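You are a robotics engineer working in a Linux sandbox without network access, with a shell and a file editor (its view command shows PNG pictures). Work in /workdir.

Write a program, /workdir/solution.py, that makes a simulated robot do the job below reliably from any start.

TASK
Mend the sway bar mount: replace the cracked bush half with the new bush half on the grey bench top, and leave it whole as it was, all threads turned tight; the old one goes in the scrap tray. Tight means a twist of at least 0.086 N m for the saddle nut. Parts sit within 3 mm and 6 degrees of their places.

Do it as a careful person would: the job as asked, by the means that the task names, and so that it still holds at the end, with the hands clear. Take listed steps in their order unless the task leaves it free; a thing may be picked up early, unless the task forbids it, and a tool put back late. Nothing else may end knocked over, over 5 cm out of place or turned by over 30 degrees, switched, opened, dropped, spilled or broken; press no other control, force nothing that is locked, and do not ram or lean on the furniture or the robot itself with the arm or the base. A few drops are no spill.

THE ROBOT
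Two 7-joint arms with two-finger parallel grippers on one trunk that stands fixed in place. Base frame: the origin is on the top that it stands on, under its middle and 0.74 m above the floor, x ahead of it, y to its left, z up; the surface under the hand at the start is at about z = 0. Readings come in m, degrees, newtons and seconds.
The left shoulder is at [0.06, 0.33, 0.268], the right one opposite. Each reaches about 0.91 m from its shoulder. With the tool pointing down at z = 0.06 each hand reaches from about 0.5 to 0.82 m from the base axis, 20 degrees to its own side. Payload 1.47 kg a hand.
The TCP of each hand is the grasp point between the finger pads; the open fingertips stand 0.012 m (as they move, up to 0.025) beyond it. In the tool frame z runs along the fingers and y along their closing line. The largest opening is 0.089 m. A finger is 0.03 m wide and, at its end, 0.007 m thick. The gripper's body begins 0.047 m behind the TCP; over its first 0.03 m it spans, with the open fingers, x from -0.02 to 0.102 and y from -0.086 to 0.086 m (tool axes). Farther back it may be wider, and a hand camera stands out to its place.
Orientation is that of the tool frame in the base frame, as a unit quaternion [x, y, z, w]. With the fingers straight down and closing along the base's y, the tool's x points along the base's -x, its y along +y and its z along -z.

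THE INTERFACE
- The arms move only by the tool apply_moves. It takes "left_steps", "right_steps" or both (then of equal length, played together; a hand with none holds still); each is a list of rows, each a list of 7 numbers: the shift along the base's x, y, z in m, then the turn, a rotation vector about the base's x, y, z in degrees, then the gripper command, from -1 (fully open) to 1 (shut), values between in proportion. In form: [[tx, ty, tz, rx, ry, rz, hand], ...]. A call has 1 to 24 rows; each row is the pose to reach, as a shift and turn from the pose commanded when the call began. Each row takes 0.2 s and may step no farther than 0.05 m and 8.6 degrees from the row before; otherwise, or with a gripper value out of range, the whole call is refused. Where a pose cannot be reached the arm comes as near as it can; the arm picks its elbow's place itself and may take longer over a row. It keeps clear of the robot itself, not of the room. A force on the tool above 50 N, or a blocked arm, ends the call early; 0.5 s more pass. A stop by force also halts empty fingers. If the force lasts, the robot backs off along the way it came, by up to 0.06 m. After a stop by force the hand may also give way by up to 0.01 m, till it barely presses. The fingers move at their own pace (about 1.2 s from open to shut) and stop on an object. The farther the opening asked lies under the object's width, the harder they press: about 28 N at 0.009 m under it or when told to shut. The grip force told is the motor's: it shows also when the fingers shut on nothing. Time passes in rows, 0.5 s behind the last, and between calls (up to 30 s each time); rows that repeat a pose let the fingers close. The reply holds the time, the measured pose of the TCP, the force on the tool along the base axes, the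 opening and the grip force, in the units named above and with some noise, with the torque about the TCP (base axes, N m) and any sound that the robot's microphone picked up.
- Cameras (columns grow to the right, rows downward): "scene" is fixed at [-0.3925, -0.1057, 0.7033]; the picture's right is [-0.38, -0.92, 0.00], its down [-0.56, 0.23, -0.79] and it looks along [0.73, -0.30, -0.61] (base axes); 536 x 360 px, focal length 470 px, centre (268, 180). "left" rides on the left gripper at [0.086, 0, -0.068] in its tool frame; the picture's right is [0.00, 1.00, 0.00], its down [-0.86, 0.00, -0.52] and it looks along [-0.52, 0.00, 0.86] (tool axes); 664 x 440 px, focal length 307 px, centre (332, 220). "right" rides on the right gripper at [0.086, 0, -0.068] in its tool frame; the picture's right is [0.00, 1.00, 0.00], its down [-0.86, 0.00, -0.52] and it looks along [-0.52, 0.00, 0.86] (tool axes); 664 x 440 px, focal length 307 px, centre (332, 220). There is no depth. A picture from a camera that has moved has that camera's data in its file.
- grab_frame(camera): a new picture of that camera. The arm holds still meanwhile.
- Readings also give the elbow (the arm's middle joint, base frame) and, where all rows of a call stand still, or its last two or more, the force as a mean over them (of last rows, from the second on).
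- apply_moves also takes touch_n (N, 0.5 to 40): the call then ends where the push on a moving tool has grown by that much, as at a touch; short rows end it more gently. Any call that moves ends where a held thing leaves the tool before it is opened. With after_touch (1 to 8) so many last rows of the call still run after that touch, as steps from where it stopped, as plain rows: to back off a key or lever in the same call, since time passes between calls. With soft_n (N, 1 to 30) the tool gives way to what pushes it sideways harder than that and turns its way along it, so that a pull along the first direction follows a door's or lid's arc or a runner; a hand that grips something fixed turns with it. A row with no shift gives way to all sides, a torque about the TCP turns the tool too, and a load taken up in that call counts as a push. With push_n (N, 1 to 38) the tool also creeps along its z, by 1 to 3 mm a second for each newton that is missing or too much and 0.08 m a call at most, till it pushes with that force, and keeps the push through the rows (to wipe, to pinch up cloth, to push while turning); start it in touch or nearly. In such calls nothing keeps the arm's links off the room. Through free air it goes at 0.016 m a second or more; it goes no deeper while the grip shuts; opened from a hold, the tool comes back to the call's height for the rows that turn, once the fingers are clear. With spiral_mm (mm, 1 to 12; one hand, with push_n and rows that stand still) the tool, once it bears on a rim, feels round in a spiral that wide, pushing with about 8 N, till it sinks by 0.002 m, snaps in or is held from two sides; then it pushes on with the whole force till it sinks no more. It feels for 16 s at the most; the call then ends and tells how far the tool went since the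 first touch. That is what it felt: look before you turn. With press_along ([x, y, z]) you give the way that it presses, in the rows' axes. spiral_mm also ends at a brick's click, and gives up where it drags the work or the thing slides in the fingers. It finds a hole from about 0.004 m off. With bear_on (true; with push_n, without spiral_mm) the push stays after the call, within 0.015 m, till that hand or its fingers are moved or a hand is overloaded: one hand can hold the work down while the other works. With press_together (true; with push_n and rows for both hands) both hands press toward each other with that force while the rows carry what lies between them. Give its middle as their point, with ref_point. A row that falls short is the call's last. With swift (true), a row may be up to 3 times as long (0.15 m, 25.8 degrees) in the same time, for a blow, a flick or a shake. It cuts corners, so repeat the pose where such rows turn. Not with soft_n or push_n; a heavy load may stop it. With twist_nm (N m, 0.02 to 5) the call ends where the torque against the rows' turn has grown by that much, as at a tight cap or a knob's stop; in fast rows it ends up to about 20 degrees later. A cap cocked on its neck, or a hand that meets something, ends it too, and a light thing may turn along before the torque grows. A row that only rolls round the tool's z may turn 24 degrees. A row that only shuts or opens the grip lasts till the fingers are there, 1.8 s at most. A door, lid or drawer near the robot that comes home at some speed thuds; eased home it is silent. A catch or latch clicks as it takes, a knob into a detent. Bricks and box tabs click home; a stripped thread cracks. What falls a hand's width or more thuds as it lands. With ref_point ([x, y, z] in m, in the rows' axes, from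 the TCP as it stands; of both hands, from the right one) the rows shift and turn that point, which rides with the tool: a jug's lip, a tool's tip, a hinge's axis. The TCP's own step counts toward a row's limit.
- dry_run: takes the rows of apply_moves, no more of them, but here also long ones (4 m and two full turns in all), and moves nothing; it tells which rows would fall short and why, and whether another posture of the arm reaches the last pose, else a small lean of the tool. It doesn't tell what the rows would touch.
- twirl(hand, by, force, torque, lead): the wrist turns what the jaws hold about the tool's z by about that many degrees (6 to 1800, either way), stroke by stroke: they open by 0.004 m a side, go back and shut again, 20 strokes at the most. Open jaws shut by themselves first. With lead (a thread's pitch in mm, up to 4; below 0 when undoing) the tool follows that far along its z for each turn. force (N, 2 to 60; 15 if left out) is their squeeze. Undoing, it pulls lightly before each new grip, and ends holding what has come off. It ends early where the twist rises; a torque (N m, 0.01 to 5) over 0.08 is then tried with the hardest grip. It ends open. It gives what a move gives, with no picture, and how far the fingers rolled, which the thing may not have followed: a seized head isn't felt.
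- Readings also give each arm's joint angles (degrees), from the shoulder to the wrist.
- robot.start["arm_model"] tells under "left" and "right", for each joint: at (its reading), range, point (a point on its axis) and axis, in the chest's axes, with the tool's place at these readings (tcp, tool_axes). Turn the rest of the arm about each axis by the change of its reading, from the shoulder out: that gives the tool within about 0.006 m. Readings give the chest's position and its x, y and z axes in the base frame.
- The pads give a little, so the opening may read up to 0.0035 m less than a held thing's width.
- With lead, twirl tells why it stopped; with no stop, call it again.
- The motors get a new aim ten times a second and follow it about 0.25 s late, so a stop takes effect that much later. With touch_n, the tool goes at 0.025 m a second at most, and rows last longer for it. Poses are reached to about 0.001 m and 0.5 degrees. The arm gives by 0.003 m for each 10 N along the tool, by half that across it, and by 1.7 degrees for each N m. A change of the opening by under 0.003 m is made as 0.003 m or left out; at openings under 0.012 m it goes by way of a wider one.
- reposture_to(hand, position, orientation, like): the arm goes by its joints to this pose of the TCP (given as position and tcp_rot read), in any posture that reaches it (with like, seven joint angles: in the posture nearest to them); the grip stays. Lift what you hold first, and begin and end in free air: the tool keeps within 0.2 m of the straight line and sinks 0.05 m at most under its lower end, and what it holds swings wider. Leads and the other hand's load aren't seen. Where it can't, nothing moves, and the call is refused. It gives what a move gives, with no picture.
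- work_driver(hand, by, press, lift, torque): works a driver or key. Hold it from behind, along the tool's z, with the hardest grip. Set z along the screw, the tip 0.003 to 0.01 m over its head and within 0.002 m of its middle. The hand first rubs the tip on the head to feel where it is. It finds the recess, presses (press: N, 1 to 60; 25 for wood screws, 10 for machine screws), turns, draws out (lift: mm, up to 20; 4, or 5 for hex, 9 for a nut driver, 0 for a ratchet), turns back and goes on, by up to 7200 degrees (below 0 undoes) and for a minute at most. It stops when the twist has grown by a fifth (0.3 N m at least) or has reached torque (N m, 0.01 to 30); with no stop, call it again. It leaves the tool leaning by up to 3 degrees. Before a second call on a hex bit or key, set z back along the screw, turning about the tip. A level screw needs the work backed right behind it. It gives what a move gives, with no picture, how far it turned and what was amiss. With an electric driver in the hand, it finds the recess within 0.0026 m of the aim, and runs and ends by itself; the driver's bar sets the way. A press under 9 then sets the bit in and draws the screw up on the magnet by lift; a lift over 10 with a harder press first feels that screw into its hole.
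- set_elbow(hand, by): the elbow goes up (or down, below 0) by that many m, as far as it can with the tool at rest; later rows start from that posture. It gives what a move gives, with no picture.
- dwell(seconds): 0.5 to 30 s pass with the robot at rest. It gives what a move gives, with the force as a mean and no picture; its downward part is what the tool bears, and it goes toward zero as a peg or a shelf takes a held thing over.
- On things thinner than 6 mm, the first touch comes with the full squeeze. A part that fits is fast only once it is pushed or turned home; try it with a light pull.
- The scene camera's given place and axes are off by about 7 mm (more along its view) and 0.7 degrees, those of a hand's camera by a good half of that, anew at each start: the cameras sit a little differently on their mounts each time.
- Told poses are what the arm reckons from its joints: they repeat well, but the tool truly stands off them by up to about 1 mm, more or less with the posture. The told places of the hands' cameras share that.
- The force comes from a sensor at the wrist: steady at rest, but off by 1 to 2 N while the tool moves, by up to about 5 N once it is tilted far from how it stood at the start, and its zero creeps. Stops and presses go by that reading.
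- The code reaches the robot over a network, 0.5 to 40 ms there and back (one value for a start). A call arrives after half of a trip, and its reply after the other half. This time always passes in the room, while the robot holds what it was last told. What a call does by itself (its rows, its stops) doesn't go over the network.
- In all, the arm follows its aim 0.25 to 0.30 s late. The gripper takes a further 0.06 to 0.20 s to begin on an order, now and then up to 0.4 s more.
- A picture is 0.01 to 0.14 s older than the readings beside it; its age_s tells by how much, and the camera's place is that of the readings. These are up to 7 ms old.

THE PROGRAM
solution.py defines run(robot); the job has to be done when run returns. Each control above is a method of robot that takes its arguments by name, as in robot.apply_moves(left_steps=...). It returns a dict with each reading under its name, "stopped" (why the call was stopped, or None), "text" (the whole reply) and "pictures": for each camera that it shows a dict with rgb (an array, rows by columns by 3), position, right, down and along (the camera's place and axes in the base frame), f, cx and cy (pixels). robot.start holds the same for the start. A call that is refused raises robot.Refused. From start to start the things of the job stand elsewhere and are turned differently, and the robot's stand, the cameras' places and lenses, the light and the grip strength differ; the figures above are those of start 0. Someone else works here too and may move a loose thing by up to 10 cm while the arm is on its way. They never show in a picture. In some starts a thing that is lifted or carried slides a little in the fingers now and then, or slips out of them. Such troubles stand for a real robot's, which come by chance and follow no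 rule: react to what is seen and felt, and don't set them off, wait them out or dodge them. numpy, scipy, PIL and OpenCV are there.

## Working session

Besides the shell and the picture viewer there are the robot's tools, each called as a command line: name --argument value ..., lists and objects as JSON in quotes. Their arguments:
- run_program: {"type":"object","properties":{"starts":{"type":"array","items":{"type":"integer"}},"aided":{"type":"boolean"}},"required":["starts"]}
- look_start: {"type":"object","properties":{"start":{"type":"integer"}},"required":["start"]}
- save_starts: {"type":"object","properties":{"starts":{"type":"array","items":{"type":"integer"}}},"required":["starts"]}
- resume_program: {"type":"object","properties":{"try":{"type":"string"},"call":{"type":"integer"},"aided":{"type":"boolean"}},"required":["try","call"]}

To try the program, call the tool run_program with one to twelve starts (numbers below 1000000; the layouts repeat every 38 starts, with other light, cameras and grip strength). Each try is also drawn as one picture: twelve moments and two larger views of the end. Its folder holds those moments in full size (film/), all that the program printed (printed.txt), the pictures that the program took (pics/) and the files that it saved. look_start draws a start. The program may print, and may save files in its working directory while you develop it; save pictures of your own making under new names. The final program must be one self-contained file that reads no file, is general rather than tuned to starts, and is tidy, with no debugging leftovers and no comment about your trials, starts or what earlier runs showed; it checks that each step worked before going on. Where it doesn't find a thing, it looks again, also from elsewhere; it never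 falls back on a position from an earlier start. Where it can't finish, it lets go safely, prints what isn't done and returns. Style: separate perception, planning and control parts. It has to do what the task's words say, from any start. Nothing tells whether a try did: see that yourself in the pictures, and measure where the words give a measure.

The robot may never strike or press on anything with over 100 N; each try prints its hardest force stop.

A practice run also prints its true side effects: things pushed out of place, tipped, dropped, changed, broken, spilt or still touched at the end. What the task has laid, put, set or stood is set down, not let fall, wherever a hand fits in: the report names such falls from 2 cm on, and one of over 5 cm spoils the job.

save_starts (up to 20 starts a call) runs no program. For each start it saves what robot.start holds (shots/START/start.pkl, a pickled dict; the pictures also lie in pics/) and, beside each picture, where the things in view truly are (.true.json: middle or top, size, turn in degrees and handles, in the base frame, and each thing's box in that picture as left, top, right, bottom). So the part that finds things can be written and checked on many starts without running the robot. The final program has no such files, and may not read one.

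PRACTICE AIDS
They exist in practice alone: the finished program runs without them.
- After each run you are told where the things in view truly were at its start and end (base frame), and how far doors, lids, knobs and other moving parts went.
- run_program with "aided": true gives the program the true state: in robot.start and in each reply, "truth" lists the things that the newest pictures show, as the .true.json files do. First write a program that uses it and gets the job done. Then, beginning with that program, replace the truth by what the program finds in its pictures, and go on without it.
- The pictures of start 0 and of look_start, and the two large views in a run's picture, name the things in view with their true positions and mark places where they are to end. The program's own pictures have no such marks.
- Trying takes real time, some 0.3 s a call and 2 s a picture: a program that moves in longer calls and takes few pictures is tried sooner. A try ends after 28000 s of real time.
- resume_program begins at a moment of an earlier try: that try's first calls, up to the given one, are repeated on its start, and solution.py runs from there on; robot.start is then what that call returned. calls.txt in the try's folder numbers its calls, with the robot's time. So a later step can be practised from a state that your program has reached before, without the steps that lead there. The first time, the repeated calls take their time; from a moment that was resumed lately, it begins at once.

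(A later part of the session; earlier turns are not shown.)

```bash
cd /workdir && cat src/ee_scene.py src/f_plan.py
```

```text
# ---------------------------------------------------------------------------- perception: the scene

class Scene:
    """Where the things are, as last seen or put."""

    def __init__(self, posts):
        self.posts = posts
        self.poses = {}
        self.seats = dict(SEATS)
        self.camera_error = np.eye(4)

    def bodies(self, *but):
        return [(KINDS[name].shape, pose) for name, pose in self.poses.items() if name not in but]

    def clutter(self, *but):
        return self.bodies(*but) + [(POST, pose_of(post)) for post in self.posts]

    def seat(self, name):
        return self.poses['stand'] @ self.seats[name]

    def middle(self, name):
        return placed(self.poses[name], KINDS[name].shape.middle)

    def is_over_tray(self, point):
        offset = placed(np.linalg.inv(self.poses['tray']), point)
        return abs(offset[0]) < 0.065 and abs(offset[1]) < 0.05

    def off_seat(self, name):
        """The shift (m) and turn (degrees) of a part from its seat, in the mount's axes."""
        kind, seat, axes = KINDS[name], self.seat(name), self.poses['stand'][:3, :3]
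        pose = nearest_twin(kind, self.poses[name], seat)
        return (placed(pose, kind.shape.middle) - placed(seat, kind.shape.middle)) @ axes, turn_between(seat, pose) @ axes

    def is_seated(self, name):
        """A part may lie a little low, since the new half gives under the bar's weight."""
        shift, turn = self.off_seat(name)
        lean = np.linalg.norm(turn * (1 - np.array(KINDS[name].spin)))
        return bool(np.linalg.norm(shift[:2]) < 0.0018 and -0.0036 < shift[2] < 0.0018 and lean < 4)

    def sits_true(self, name):
        """The bar has room to slide and to roll in its seat, but should do neither."""
        shift, turn = self.off_seat(name)
        return self.is_seated(name) and (name != 'bar' or abs(shift[1]) < 0.0013 and abs(turn[1]) < 4.5)

    def lies_in_seat(self, name):
        """Whether a half lies in its seat, however it is turned."""
        return bool(np.linalg.norm(self.off_seat(name)[0]) < 0.012)

    def is_on_stud(self, name):
        return name in NUTS and bool(np.linalg.norm((self.poses[name] - self.seat(name))[:2, 3]) < 0.003)

    def set_mount(self, pose):
        self.poses.update({name: pose @ SEATS[name] for name in FITTED})

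    def survey(self, pictures, centre, extent):
        """Looks for the mount and the things around it. Gives the names of those not found."""
        self.poses = {}
        places = likely_places(WHOLE_MOUNT, pictures, [], centre, extent, 5)
        mount = best_of(find_lying(WHOLE_MOUNT, pictures, [], places))
        note('mount', mount)
        if mount.score < SURE - 0.05:
            return ['mount']
        self.set_mount(nearest_twin(WHOLE_MOUNT, mount.pose, pose_of((0, 0, 0), turned('z', -90))))
        others = ['leaflet', 'tray', 'new half']
        for name in others:
            if name == 'leaflet':
                seen = find_leaflet(pictures, self.poses['stand'], self.bodies())
            else:
                places = likely_places(KINDS[name], pictures, self.clutter(), centre, extent, 4)
                seen = best_of(find_lying(KINDS[name], pictures, self.bodies(), places))
            note(name, seen)
            if seen.score > SURE:
                self.poses[name] = seen.pose
        return [name for name in others if name not in self.poses]

    def calibrate(self, pictures):
        """Sets the mount's pose and the camera's error from close views of the whole mount."""
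        others = self.bodies(*FITTED)
        mount, views = self.poses['stand'], []
        for index in 2 * list(range(len(pictures))):
            picture = pictures[index]
            picture.pose = picture.told @ self.camera_error
            seen = find_near(WHOLE_MOUNT, mount, [picture], others, LOOSE, 0.012)
            note('view', seen)
            views = [view for view in views if view[0] is not picture] + [(picture, seen)] * bool(seen.score > SURE)
            if views:
                mount, self.camera_error = calibrate(views, mount, self.camera_error)
        self.set_mount(mount)
        return len(views) >= 3

    def accept(self, name, seen, edges=0.58):
        """Takes a sighting for true if enough of its edges show."""
        good = bool(seen.score > SURE and (seen.edges > edges or name == 'tray'))
        if good:
            self.poses[name] = nearest_twin(KINDS[name], seen.pose, self.poses[name])
        return good

    def check(self, name, pictures):
        """Fits a thing where it is thought to be. Tells whether it is there."""
        others = self.bodies(name)
        if self.is_on_stud(name):
            seen = find_on_stud(self.seat(name), pictures, others)
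        else:
            seen = find_near(KINDS[name], self.poses[name], pictures, others, ROLLING if name == 'bar' else LYING)
        note(name, seen)
        return self.accept(name, seen)

    def measure(self, name, pictures):
        """Fits a thing at its seat without taking its height and lean for granted. Tells whether it is there."""
        shape, others = KINDS[name].shape, self.bodies(name)
        seen = find_in_space(shape, self.poses[name], pictures, others)
        if seen.edges < CLEAR:
            seen = best_of([seen, find_askew(shape, [self.poses[name]], pictures, others)])
        found = self.accept(name, seen)
        note('measured', name, seen, 1000 * self.off_seat(name)[0], self.off_seat(name)[1])
        return found

    def search(self, name, pictures, extent):
        """Looks for a thing that is not where it was thought to be. Tells whether it is found."""
        kind, others, last = KINDS[name], self.bodies(name), self.poses[name]
        masks = self.clutter(name) if name == 'clamp' else self.clutter(name, 'tray')
        places = likely_places(kind, pictures, masks, self.middle(name), extent, 6)
        if name != 'tray':
            places = [place + TRAY_FLOOR * UP * self.is_over_tray(place) for place in places]
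        found = find_lying(kind, pictures, others, places)
        if name in NUTS:
            found.append(find_on_stud(self.seat(name), pictures, others))
        elif name in SEATS:
            found.append(find_near(kind, self.seat(name), pictures, others, ROLLING))
        if best_of(found).edges < CLEAR and name != 'tray' and len(pictures) > 2:
            guesses = [seen.pose for seen in sorted(found, key=lambda seen: -seen.score)[:3]] + [self.seat(name), last]
            found += [find_askew(kind.shape, [guess], pictures, others) for guess in guesses]
        note('found ' + name, best_of(found))
        return self.accept(name, best_of(found), 0.58 if len(pictures) > 2 else CLEAR)

    def mount_offset(self, picture, held):
        """The move that takes the mount, as it is known, to where this picture shows it."""
        names = [name for name in SEATS if name != held and self.is_seated(name)]
        back = np.linalg.inv(self.poses['stand'])
        whole = Assembly([(KINDS[name].shape, back @ self.poses[name]) for name in names])
        slack = np.array([1e-3, 1e-3, 2e-4, 0.002, 0.002, 0.005])
        seen = refine(whole, self.poses['stand'], [picture], self.bodies(*names), slack, reach=4.0)
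        note('stand', seen)
        return seen.pose @ back if seen.score > SURE - 0.1 else np.eye(4)
# ---------------------------------------------------------------------------- planning: paths

def tool_yaw(pose):
    """The yaw of a tool that points more or less down, taken from its closing line."""
    return bearing(pose[:3, 1]) + 90


def raised(pose, by):
    return pose_of(pose[:3, 3] + by * UP, pose[:3, :3])


def spun(pose, pivot, angle):
    """A pose turned about the plumb line through a point."""
    return pose_of(pivot, turned('z', angle)) @ pose_of(-pivot) @ pose


def sweep(pose, pivot, angle, step=24.0, rise=0.0):
    """The poses after this one on a screw about the plumb line through a point."""
    shares = np.linspace(0, 1, 1 + math.ceil(abs(angle) / step))[1:]
    return [raised(spun(pose, pivot, share * angle), share * rise) for share in shares]


def rolled(tool, angle):
    """A tool pose turned about the tool's own axis, anticlockwise as seen from above."""
    return tool @ pose_of((0, 0, 0), turned('z', -angle))


def rolling(tool, angle, step=24.0):
    return [rolled(tool, part) for part in np.linspace(0, angle, 1 + math.ceil(abs(angle) / step - 1e-6))[1:]]


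def between(first, second, share):
    return nudged(first, share * difference(first, second))


def filled(poses, step, angle):
    """The poses after the first, with as many in between as keep the steps this small."""
    rows = []
    for first, second in zip(poses, poses[1:]):
        change = difference(first, second)
        count = max(1, math.ceil(max(np.linalg.norm(change[:3]) / step, math.degrees(np.linalg.norm(change[3:])) / angle)))
        rows += [between(first, second, (k + 1) / count) for k in range(count)]
    return rows


def thinned(poses, most=24):
    """The few poses after the first that trace the same path."""
    poses = list(poses)
    while len(poses) > 2:
        points = np.array([pose[:3, 3] for pose in poses])
        frames = Rot.from_matrix(np.array([pose[:3, :3] for pose in poses]))
        chords = points[2:] - points[:-2]
        shares = ((points[1:-1] - points[:-2]) * chords).sum(1) / ((chords ** 2).sum(1) + 1e-12)
        bends = np.linalg.norm(points[:-2] + np.clip(shares, 0, 1)[:, None] * chords - points[1:-1], axis=1)
        turns = (frames[2:] * frames[:-2].inv()).magnitude()
        losses = bends + 0.002 * turns + (turns > 1.6)
        if len(poses) <= most + 1 and losses.min() > 0.002:
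            break
        del poses[1 + losses.argmin()]
    return poses[1:]


def hand_balls(opening):
    """Balls (x, y, z, radius) in the tool's frame that hold the fingers, the gripper, its camera and the wrist."""
    tip, side = tip_reach(opening) - 0.004, opening / 2 + 0.0055
    balls = [(x, way * side, tip, 0.005) for x in (-0.012, 0, 0.012) for way in (-1, 1)]
    balls += [(0, way * (side + 0.0095), tip - 0.03, 0.016) for way in (-1, 1)]
    balls += [(0, y, -0.066, 0.024) for y in (-0.064, -0.03, 0, 0.03, 0.064)]
    balls += [(0.085, y, z, 0.024) for y in (-0.025, 0.025) for z in (-0.068, -0.1)]
    balls += [(x, y, -0.26, 0.065) for x, y in circle(0.1, count=8)]
    return np.array(balls + [(0, 0, -0.12, 0.055), (0, 0, -0.19, 0.06)])


def shape_balls(shape, pose):
    points = placed(pose, np.vstack([shape.corners, shape.faces[::5, 0]]))
    return np.column_stack([points, np.zeros(len(points))])


def lifts_needed(poses, balls, bodies, margin):
    """How far each pose has to be raised for its balls to pass over the bench and the bodies' hulls by a margin."""
    points = np.array([placed(pose, balls[:, :3]) for pose in poses])
    lifts = (balls[:, 3] + margin - points[..., 2]).max(1)
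    for shape, pose in bodies:
        near = np.linalg.norm((points - pose[:3, 3])[..., :2], axis=2) < shape.radius + balls[:, 3] + 2 * margin
        normals = shape.planes[:, :3] @ pose[:3, :3].T
        room = (np.broadcast_to(balls[:, 3], near.shape)[near] + margin)[:, None] - shape.planes[:, 3] \
            - (points[near] - pose[:3, 3]) @ normals.T
        slopes = np.where(np.abs(normals[:, 2]) < 1e-4, 1e-4, normals[:, 2])
        top = np.where(slopes > 0, room / slopes, np.inf).min(1)
        bottom = np.where(slopes < 0, room / slopes, -np.inf).max(1)
        needs = np.full(near.shape, -np.inf)
        needs[near] = np.where(top > bottom, top, -np.inf)
        lifts = np.maximum(lifts, needs.max(1))
    return lifts


def ground_tracks(column, start, goal):
    """Ways over the bench from one point to another that keep off the arm's own column."""
    (near, first), (far, last) = [(np.linalg.norm((p - column)[:2]), bearing(p - column)) for p in (start, goal)]
    last = first + wrap(last - first)
    corners = [[]]
    if abs(last - first) > 10:
        corners += [[(radius, first), (radius, last)] for radius in (min(near, far), max(near, far), 0.19, 0.3)]
    for via in corners:
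        stops = np.array([(near, first), *via, (far, last)])
        track = [stops[0]]
        for a, b in zip(stops, stops[1:]):
            length = math.hypot(b[0] - a[0], math.radians(b[1] - a[1]) * max(a[0], b[0]))
            track += list(np.linspace(a, b, 1 + math.ceil(length / 0.012))[1:])
        yield np.array(track)


def level_route(arm, start, wound, goal, track):
    """Poses along a track that roll the hand the way that unwinds it."""
    roll = arm.mirror * (arm.strain(goal) - wound)
    count = max(len(track), 2 + int(abs(roll) / 8))
    shares = np.linspace(0, 1, count)
    radii, bearings = (np.interp(shares, np.linspace(0, 1, len(track)), track[:, k]) for k in (0, 1))
    leans = [pose_of((0, 0, pose[2, 3]), pointing_down(tool_yaw(pose)).T @ pose[:3, :3]) for pose in (start, goal)]
    route = []
    for share, radius, azimuth in zip(shares, radii, bearings):
        lean = between(*leans, share)
        yaw = tool_yaw(start) + azimuth - bearings[0] + share * roll
        route.append(pose_of(arm.column + radius * heading(azimuth) + lean[:3, 3], pointing_down(yaw) @ lean[:3, :3]))
    return route


def routes(arm, start, wound, goal, needs, posts=(), berth=0.0):
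    """Paths from one tool pose to above another, the best first.

    Needs tells how far poses have to be raised. The paths keep a berth from the posts, or what their ends have.
    """
    found = []
    for track in ground_tracks(arm.column, start[:3, 3], goal[:3, 3]):
        route = level_route(arm, start, wound, goal, track)
        gaps = [np.linalg.norm([pose[:2, 3] - post[:2] for pose in route], axis=1) for post in posts]
        if all(gap.min() > min(berth, gap[0], gap[-1]) - 0.003 for gap in gaps):
            lifts = ndimage.maximum_filter1d(np.maximum(needs(route), 0), 3)
            found.append((lifts.max() + 0.002 * len(track), [raised(pose, lift) for pose, lift in zip(route, lifts)]))
    return [route for _, route in sorted(found, key=lambda entry: entry[0])]
```

```bash
cd /workdir && cat src/ff_moves.py src/c_parts.py
```

```text
# ---------------------------------------------------------------------------- planning: moves

LONG_STROKE, SHORT_STROKE = 120, 60  # degrees that a nut is turned in one grip
GRASP_LEANS = (0, -30, 30, 50)  # degrees about the closing line, above zero as the camera rises
LAYING_LEANS = (-30, 55)
TOPPLE = 22  # degrees through which a part is sure to fall the rest of the way


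class Hold(NamedTuple):
    name: str
    grip: Grip
    pose: np.ndarray  # the part's pose in the tool's frame
    squash: float = 1.0  # the share of its width that is left

    @property
    def gape(self):
        """The opening that frees the part."""
        return min(FULL_OPENING, self.grip.width + 0.015)

    def tool_for(self, pose):
        return pose @ np.linalg.inv(self.pose)


class Planner:
    """Chooses grips, places and paths that are clear of the scene and that the arm can follow."""

    def __init__(self, arm, scene):
        self.arm, self.scene = arm, scene
        self.stroke = LONG_STROKE

    def effort(self, tool):
        wrist = placed(tool, (0, 0, -0.2)) - self.arm.column
        closeness = max(0.155 - np.linalg.norm(wrist[:2]), 0)
        return (self.arm.strain(tool) / 90) ** 2 + (180 - tilt_of(tool)) / 45 + 100 * closeness

    def crowding(self, tool, hold, play=0.0, bare=False):
        """How far the hand would have to be raised there, give or take some play, to be clear of all but its part."""
        pieces = [] if bare else [(piece, pose) for shape, pose in self.scene.bodies(hold.name) for piece in shape.pieces]
        balls = np.vstack([hand_balls(width) for width in (hold.gape, hold.grip.width, hold.grip.width * hold.squash)])
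        tools = [pose_of(play * heading(yaw)) @ tool for yaw in range(0, 360, 90 if play else 360)]
        return lifts_needed(tools, balls, pieces, 0.0005).max()

    def grasps(self, name):
        """The clear ways to grip a part where it is, as (cost, tool pose, hold)."""
        kind, pose, found = KINDS[name], self.scene.poses[name], []
        seated = self.scene.lies_in_seat(name)
        squash = 1.0 if seated else kind.squash
        for rank, grip in enumerate(kind.grips):
            closing, centre = pose[:3, :3] @ grip.axis, placed(pose, kind.shape.middle + grip.rise * Z)
            if abs(closing[2]) > (0.25 if grip.rise else 0.72) or not grip.tilts[0] <= tilt_of(pose) <= grip.tilts[1]:
                continue
            down = unit(closing * closing[2] - UP)
            for side, lean in itertools.product((closing, -closing), (0,) if grip is BY_THE_RIMS else GRASP_LEANS):
                frame = np.column_stack([np.cross(side, down), side, down]) @ turned('y', lean)
                for aside in (0,) if grip is BY_THE_RIMS or self.scene.is_on_stud(name) else (0, -0.004, 0.004, -0.009, 0.009):
                    tool = pose_of(centre + frame @ (aside, 0, grip.depth - tip_reach(grip.width)), frame)
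                    lift = max(0, self.crowding(tool, Hold(name, grip, None, squash)))
                    if lift < max(0.001, 0.7 * grip.depth):
                        tool = raised(tool, lift)
                        cost = self.effort(tool) + 100 * (lift + abs(aside)) + rank * (kind is not NUT) + seated * abs(lean) / 6
                        found.append((cost, tool, Hold(name, grip, np.linalg.inv(tool) @ pose, squash)))
                        break
        return sorted(found, key=lambda entry: entry[0])

    def on_seat(self, hold):
        """The tool poses that seat a held part, as (cost, pose). An old part goes back as it was."""
        kind, found = KINDS[hold.name], []
        if hold.squash < 1 and (hold.grip is ALONG_BORE or abs(hold.pose[:3, 3] @ hold.pose[:3, 1]) > 0.004):
            return []  # a squeezed half goes in only if it is held between its flanges
        for rank, twin in enumerate(kind.twins):
            tool = hold.tool_for(self.scene.seat(hold.name) @ pose_of((0, 0, 0), twin))
            upright = tool[2, 2] < -math.cos(math.radians(12 if kind is NUT else 35))
            if upright and self.crowding(tool, hold) < (0.016 if hold.grip is BY_THE_RIMS else 0.002):
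                if kind is NUT:
                    found.append((self.effort(tool) + self.effort(spun(tool, tool[:3, 3], -self.stroke)), tool))
                else:
                    found.append((self.effort(tool) + 2 * (rank > 0 and hold.name in FITTED), tool))
        return sorted(found, key=lambda entry: entry[0])

    def lying_frames(self, hold):
        """Tool frames in which a held part is let go on a level surface, as (cost, frame).

        An upset part is turned toward its right side as far as the hand can lean.
        """
        kind, options = KINDS[hold.name], []
        for rest, twin in itertools.product(kind.rests, kind.twins):
            frame = rest @ twin @ hold.pose[:3, :3].T
            lean = math.degrees(math.atan2(frame[2, 0], -frame[2, 2]))
            short = np.clip(lean, *LAYING_LEANS) - lean
            if abs(frame[2, 1]) < 0.35 and abs(short) < TOPPLE:
                upset = (1 - (rest @ twin)[2] @ SEATS[hold.name][2, :3]) * (hold.name != 'cracked half')
                options.append((6 * upset + 2 * frame[2, 2] + 2 + abs(frame[2, 1]), frame @ turned('y', short)))
        if not options:
            return []
        cost, frame = min(options, key=lambda entry: entry[0])
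        return [(cost, turned('z', yaw) @ frame) for yaw in range(0, 360, 20)]

    def in_tray(self, hold):
        floor = self.scene.poses['tray'][:3, 3] + TRAY_FLOOR * UP
        tools = [hold.tool_for(KINDS[hold.name].shape.resting(floor, frame @ hold.pose[:3, :3]))
                 for _, frame in self.lying_frames(hold)]
        return sorted([(self.effort(tool), tool) for tool in tools], key=lambda entry: entry[0])[:8:2]

    def awkwardness(self, spots):
        """The cost of bench spots that are near a post or the leaflet, or at the end of the arm's range."""
        offsets = spots - self.arm.column
        radii, azimuths = np.linalg.norm(offsets, axis=1), np.degrees(np.arctan2(offsets[:, 1], offsets[:, 0]))
        shortfalls = [0.23 - radii, radii - 0.44, 0.22 - np.linalg.norm(spots[:, None] - self.scene.posts, axis=2).min(1)]
        if 'leaflet' in self.scene.poses:
            local = placed(np.linalg.inv(self.scene.poses['leaflet']), spots)[:, :2]
            shortfalls.append(0.12 - np.linalg.norm(np.maximum(np.abs(local) - (0.21, 0.07), 0), axis=1))
        overturn = np.maximum(np.abs(self.arm.shoulder_turn(azimuths)) - 140, 0)
        return 25 * np.maximum(shortfalls, 0).sum(0) + 0.01 * overturn ** 2

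    def on_bench(self, hold):
        """Tool poses that lay a held part on a free spot, where its best grip is easy, as (cost, pose)."""
        kind, room = KINDS[hold.name], BenchRoom(self.scene, hold.name)
        shifts = lattice((0.42, 0.42, 0), 0.015)
        spots = shifts + at_height(self.scene.middle(hold.name), 0)
        awkward = 8 * np.linalg.norm(shifts, axis=1) + self.awkwardness(spots)
        usable = (room.at(spots) > 0.027) & (awkward < 12)
        spots, awkward = spots[usable], awkward[usable]
        azimuths = np.array([bearing(spot - self.arm.column) for spot in spots])
        options = []
        for cost, frame in self.lying_frames(hold):
            pose = kind.shape.resting(np.zeros(3), frame @ hold.pose[:3, :3])
            free = room.at(spots[:, None] + shape_balls(kind.shape, pose)[:, :3]).min(1)
            strain = self.arm.strain_of(tool_yaw(frame), azimuths)
            upset = pose[2, :3] @ SEATS[hold.name][2, :3] < 0.7
            closing = pose[:3, :3] @ (hold.grip if upset else kind.grips[0]).axis
            best = wrap(self.arm.strain_of(bearing(closing) + 90, azimuths), 180)
            costs = cost + awkward + (strain / 90) ** 2 + (best / 90) ** 2 + 30 * np.maximum((0.14 if upset else 0.04) - free, 0)
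            tool = hold.tool_for(pose)
            tool = raised(tool, max(self.crowding(tool, hold, bare=True) - 0.0005, 0))
            options += [(costs[k], pose_of(spots[k]) @ tool) for k in np.flatnonzero(free > 0.027)]
        found = []
        for cost, tool in sorted(options, key=lambda entry: entry[0])[:1500]:
            if all(np.linalg.norm(tool[:3, 3] - other[:3, 3]) > 0.05 for _, other in found) \
                    and self.crowding(tool, hold, 0.006) < 0.001:
                found.append((cost, tool))
                if len(found) == 5:
                    break
        return found

    def free_routes(self, goal):
        """Paths of the empty hand to above a pose."""
        balls, bodies = hand_balls(self.arm.asked), self.scene.bodies()

        def needs(poses):
            return np.maximum(lifts_needed(poses, balls, bodies, 0.022), lifts_needed(poses, balls, [], 0.06))
        return routes(self.arm, self.arm.aim, self.arm.wound, goal, needs)

    def laden_routes(self, start, wound, goal, hold):
        """Paths to above a pose on which a held part just clears what it passes."""
        shape, bodies = KINDS[hold.name].shape, self.scene.bodies(hold.name)
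        load, hand = shape_balls(shape, hold.pose), hand_balls(hold.grip.width)

        def needs(poses):
            return np.maximum(lifts_needed(poses, load, bodies, 0.01), lifts_needed(poses, hand, bodies, 0.01))
        return routes(self.arm, start, wound, goal, needs, self.scene.posts, POST_RADIUS + shape.radius + 0.01)

    def route_to(self, goal, beyond=()):
        """A path of the empty hand to above a pose, from which it can go on through further poses."""
        return next((route for route in self.free_routes(goal) if self.arm.can_follow(route + list(beyond))), None)

    def delivery(self, hold, places, start, wound, before=()):
        """The first of the places that a held part can be brought to, and the path to above it."""
        for _, place in places[:5]:
            beyond = [place] + sweep(place, place[:3, 3], -self.stroke) * self.is_on_stud(hold, place)
            for route in self.laden_routes(start, wound, place, hold)[:2]:
                if self.arm.can_follow(list(before) + route + beyond):
                    return place, route
        return None

    def is_on_stud(self, hold, tool):
        return hold.name in NUTS and bool((tool @ hold.pose)[2, 3] > 0.04)

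    def transfer(self, name, places_for):
        """A grasp from which a part can be brought to one of its places: the tool pose, the hold and the path there."""
        options = []
        for cost, tool, hold in self.grasps(name):
            places = places_for(hold)
            if places:
                options.append((cost + places[0][0], tool, hold, places))
        for _, tool, hold, places in sorted(options, key=lambda entry: entry[0])[:14]:
            route = self.route_to(tool, [tool])
            if route and self.delivery(hold, places, tool, self.arm.strain(tool), route + [tool]):
                return tool, hold, route
        return None

    def wrenching(self, name, turn):
        """A grasp of a nut on its stud from which it can be turned so far."""
        options = [(self.effort(tool) + self.effort(spun(tool, tool[:3, 3], turn)), tool, hold)
                   for _, tool, hold in self.grasps(name) if tool[2, 2] < -0.99]
        for _, tool, hold in sorted(options, key=lambda entry: entry[0]):
            route = self.route_to(tool, [tool] + sweep(tool, tool[:3, 3], turn))
            if route:
                return tool, hold, route
        return None


class BenchRoom:
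    """How far points of the bench are from the things on it and from the rim of where it is known to be."""
    CELL = 0.004

    def __init__(self, scene, but):
        self.back = np.linalg.inv(scene.poses['stand'])
        prints = [placed(self.back @ pose, shape.corners)[:, :2] for shape, pose in scene.clutter(but)]
        known = np.vstack(prints + [[(-0.54, 0), (0.54, 0)]])
        self.low = known.min(0) + 0.04
        size = (known.max(0) - 0.02 - self.low) / self.CELL
        free = np.zeros(size[::-1].astype(int), np.uint8)
        free[1:-1, 1:-1] = 1
        for corners in prints:
            cv2.fillConvexPoly(free, cv2.convexHull(np.round((corners - self.low) / self.CELL).astype(np.int32)), 0)
        self.gaps = cv2.distanceTransform(free, cv2.DIST_L2, 5) * self.CELL

    def at(self, points):
        cells = np.round((placed(self.back, points)[..., :2] - self.low) / self.CELL).astype(int)
        cells = np.clip(cells, 0, np.array(self.gaps.shape[::-1]) - 1)
        return self.gaps[cells[..., 1], cells[..., 0]]
# ---------------------------------------------------------------------------- the things of the job

STUD_X = 0.066
STUD_TOP = 0.063
SPLIT_Z = 0.0487
PITCH = 0.0015
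NUT_FLATS = 0.017
TRAY_FLOOR = 0.004
POST_RADIUS = 0.065


def bush_half(colour):
    """The origin is on the bore's axis, which is y; the bore opens upward."""
    def profile(width, top):
        return mirrored([(width - 0.0068, -0.0287), (width, -0.0219), (width, top), (0.0196, top)]
                        + arc(0.0196, -15, -90, 6))
    flanges = [Prism(profile(0.0324, 0), 'y', (side * 0.0169, side * 0.0219), colour) for side in (-1, 1)]
    return Shape([Prism(profile(0.0291, -0.0002), 'y', (-0.0169, 0.0169), colour)] + flanges, 0.003)


def bar_stub():
    collars = [Prism(hexagon(0.0457), 'y', (side * 0.0239, side * 0.0305)) for side in (-1, 1)]
    return Shape([Prism(circle(0.0188, count=24), 'y', (-0.0619, 0.0619), 'dark', [circle(0.0151)])] + collars, 0.003)


def saddle_clamp():
    hump = mirrored([(0.0246, 0.0339), (0.0346, 0.0239), (0.0346, 0), (0.0297, 0), (0.0297, 0.022), (0.0227, 0.0291)])
    ears = [Prism(np.add(rectangle(0.0236, 0.016), (side * 0.0582, 0)), 'z', (0, 0.0046), 'brass',
                  [circle(0.0061, (side * STUD_X, 0), 16)]) for side in (-1, 1)]
    return Shape([Prism(hump, 'y', (-0.016, 0.016), 'brass')] + ears, 0.003)


def saddle_nut():
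    """The origin is under the flange; two flats face along x."""
    bore = [circle(0.0052, count=16)]
    return Shape([Prism(circle(0.0105), 'z', (0, 0.002), None, bore),
                  Prism(hexagon(NUT_FLATS, 30), 'z', (0.002, 0.0125), None, bore)], 0.0015)


def mount_stand():
    """The bolted plate with its seat and studs; x runs through the studs and y along the bar."""
    block = mirrored([(0.084, 0.005), (0.084, 0.0486), (0.03, 0.0486), (0.03, 0.027), (0.023, 0.02)])
    prisms = [Prism(rectangle(0.1113, 0.0338), 'z', (0, 0.005), 'dark'), Prism(block, 'y', (-0.0158, 0.0158), 'dark')]
    for side in (-1, 1):
        prisms.append(Prism(circle(0.0045, (side * STUD_X, 0), 16), 'z', (0.0486, STUD_TOP), 'brass'))
        for bolt in ((side * 0.1001, -0.0203), (side * 0.1001, 0.0203)):
            prisms.append(Prism(circle(0.0073, bolt, 16), 'z', (0.005, 0.006)))
            prisms.append(Prism(hexagon(0.01, 30, bolt), 'z', (0.006, 0.0124)))
    stand = Shape(prisms, 0.004)
    towers = [np.add(rectangle(0.027, 0.0243), (side * 0.057, 0.0243)) for side in (-1, 1)]
    stand.pieces[1:2] = [Hull(Prism(part, 'y', (-0.0158, 0.0158)).corners()) for part in towers + [rectangle(0.03, 0.02)]]
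    return stand


def scrap_tray():
    """It is seen by its outer outline alone, but is hollow to the hand."""
    def rounded(half_x, half_y, radius=0.012):
        return mirrored(arc(radius, -90, 0, 4, (half_x - radius, radius - half_y))
                        + arc(radius, 0, 90, 4, (half_x - radius, half_y - radius)))
    tray = Shape([Prism(rounded(0.075, 0.06), 'z', (0.0285, 0.03), 'yellow'),
                  Prism(rounded(0.07, 0.055), 'z', (0, 0.0285), 'yellow')], 0.005)
    tray.prisms = [Prism(rectangle(0.065, 0.05), 'z', (0, TRAY_FLOOR - 0.001))]
    for side in (-1, 1):
        tray.prisms.append(Prism(np.add(rectangle(0.002, 0.05), (side * 0.068, 0)), 'z', (0, 0.03)))
        tray.prisms.append(Prism(np.add(rectangle(0.065, 0.002), (0, side * 0.053)), 'z', (0, 0.03)))
    tray.pieces = [Hull(prism.corners()) for prism in tray.prisms]
    return tray


def leaflet():
    """A wedge whose printed face looks along -y, with the print's grid and its boldest drawings."""
    def patch(x, y, half_x, half_y):
        return np.array(rectangle(half_x, half_y)) + (x, y)
    grid = [patch(x, y, 0.05, 0.066) for x, y in ((-0.15, 0.073), (-0.05, 0.205), (0.05, 0.073), (0.15, 0.205))]
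    drawings = [(-0.05, 0.2, 'red'), (0.152, 0.207, 'red'), (-0.158, 0.203, 'dark'), (0.152, 0.062, 'brass')]
    face = Shape([Prism(patch(0, 0.151, 0.21, 0.151), 'z', (-0.002, 0), None, grid)], 0.012)
    marks = Shape([Prism(patch(x, y, 0.02, 0.008), 'z', (0, 0.0005), colour) for x, y, colour in drawings], 0.003)
    back = Shape([Prism([(-0.09, 0), (0.0965, 0), (0.06, 0.26)], 'x', (-0.21, 0.21))], 0.05)
    for unseen in (marks, back):
        unseen.edges, unseen.sharp = unseen.edges[:0], unseen.sharp[:0]
    lean = pose_of((0, -0.0965, 0.002), turned('x', 60))
    return Assembly([(face, lean), (marks, lean), (back, np.eye(4))])


def finger_shape(opening):
    """A little more than the two fingers fill, in the tool's frame."""
    tip, inner = tip_reach(opening) + 0.001, opening / 2 - 0.0005
    profile = [(inner, tip), (inner + 0.009, tip), (inner + 0.014, tip - 0.031), (inner + 0.03, tip - 0.051),
               (0.076, -0.055), (0.076, -0.07), (inner, -0.07)]
    return Shape([Prism([(side * y, z) for y, z in profile], 'x', (-0.016, 0.016)) for side in (-1, 1)], 0.05)


class Grip(NamedTuple):
    """A way to hold a part, in its own frame."""
    axis: tuple              # the closing line
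    width: float
    depth: float             # how far beyond the grip's centre the fingertips go
    tilts: tuple = (0, 180)  # how far from upright the part may lie
    rise: float = 0.0        # how far the grip's centre is over the part's middle


class Kind(NamedTuple):
    shape: Shape
    colour: str
    twins: list       # turns after which it looks the same
    rests: list       # the ways in which it can lie on the bench
    grips: list       # the preferred one first
    squash: float = 1.0  # the share of its width that is left if it gives in a grip
    spin: tuple = (0, 0, 0)  # the axis about which it may turn in its seat


X, Y, Z = np.eye(3)
UPRIGHT, OVERTURNED = np.eye(3), turned('y', 180)
HALF_TURNS = [UPRIGHT, turned('z', 180)]
HALF_RESTS = [UPRIGHT, OVERTURNED, turned('x', 90), turned('y', 90)]
ALONG_BORE, ACROSS_BORE = Grip(Y, 0.0438, 0.012), Grip(X, 0.0582, 0.008)
BY_THE_RIMS = Grip(X, 0.0582, -0.006, (0, 8))  # shallow, to keep the fingers above the seat's walls
RED_HALF = bush_half('red')
NUT = Kind(saddle_nut(), None, [turned('z', 60 * k) for k in range(6)],
           [UPRIGHT, OVERTURNED, turned('y', 101), turned('y', 95) @ turned('z', 30)],
           [Grip(heading(60 * k), NUT_FLATS, 0.0028, (0, 45)) for k in range(3)]
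           + [Grip(heading(30 * k), 0.021, 0.006, (45, 180), -0.005) for k in range(6)], spin=Z)
KINDS = {
    'stand': Kind(mount_stand(), 'dark', HALF_TURNS, [UPRIGHT], []),
    'tray': Kind(scrap_tray(), 'yellow', HALF_TURNS, [UPRIGHT], []),
    'leaflet': Kind(leaflet(), 'red', [UPRIGHT], [UPRIGHT], []),
    'cracked half': Kind(bush_half('brown'), 'brown', HALF_TURNS, HALF_RESTS, [ALONG_BORE, ACROSS_BORE], 0.7),
    'new half': Kind(RED_HALF, 'red', HALF_TURNS, HALF_RESTS, [BY_THE_RIMS, ACROSS_BORE, ALONG_BORE], 0.7),
    'upper half': Kind(RED_HALF, 'red', HALF_TURNS, HALF_RESTS, [ACROSS_BORE, ALONG_BORE], 0.7),
    'bar': Kind(bar_stub(), 'dark', [flip @ turned('y', 60 * k) for flip in HALF_TURNS for k in range(6)],
                [UPRIGHT], [Grip(Y, 0.061, -0.0185)], spin=Y),
    'clamp': Kind(saddle_clamp(), 'brass', HALF_TURNS, [UPRIGHT, turned('x', 90), OVERTURNED],
                  [Grip(X, 0.0692, 0.0068, (0, 45)), Grip(Y, 0.032, 0.0068), Grip(X, 0.0692, 0.0068, (45, 135), 0.008)]),
    'first nut': NUT,
    'second nut': NUT,
}
SEATS = {
    'stand': np.eye(4),
    'cracked half': pose_of((0, 0, SPLIT_Z)),
    'new half': pose_of((0, 0, SPLIT_Z)),
    'bar': pose_of((0, 0, 0.0481)),
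    'upper half': pose_of((0, 0, SPLIT_Z), OVERTURNED),
    'clamp': pose_of((0, 0, 0.049)),
    'first nut': pose_of((-STUD_X, 0, 0.0537)),
    'second nut': pose_of((STUD_X, 0, 0.0537)),
}
NUTS = ['first nut', 'second nut']
FITTED = [name for name in SEATS if name != 'new half']
WHOLE_MOUNT = Kind(Assembly([(KINDS[name].shape, SEATS[name]) for name in FITTED]), 'brass', HALF_TURNS, [UPRIGHT], [])
POST = Shape([Prism(circle(POST_RADIUS, count=12), 'z', (0, 0.03)), Prism(circle(0.048, count=12), 'z', (0.03, 0.12))], 0.05)


def tilt_of(pose):
    return math.degrees(math.acos(np.clip(pose[2, 2], -1, 1)))


def nearest_twin(kind, pose, like):
    """Of the poses in which the thing looks the same, the one turned most like another."""
    twin = max(kind.twins, key=lambda turn: np.trace(like[:3, :3].T @ pose[:3, :3] @ turn))
    return pose @ pose_of((0, 0, 0), twin)


def misfit(kind, pose, goal):
    """How far a thing is from a goal pose, in m and in degrees."""
    pose = nearest_twin(kind, pose, goal)
    shift = placed(pose, kind.shape.middle) - placed(goal, kind.shape.middle)
    turn, spin = turn_between(goal, pose), goal[:3, :3] @ kind.spin
    return np.linalg.norm(shift), np.linalg.norm(turn - spin * (spin @ turn))
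```

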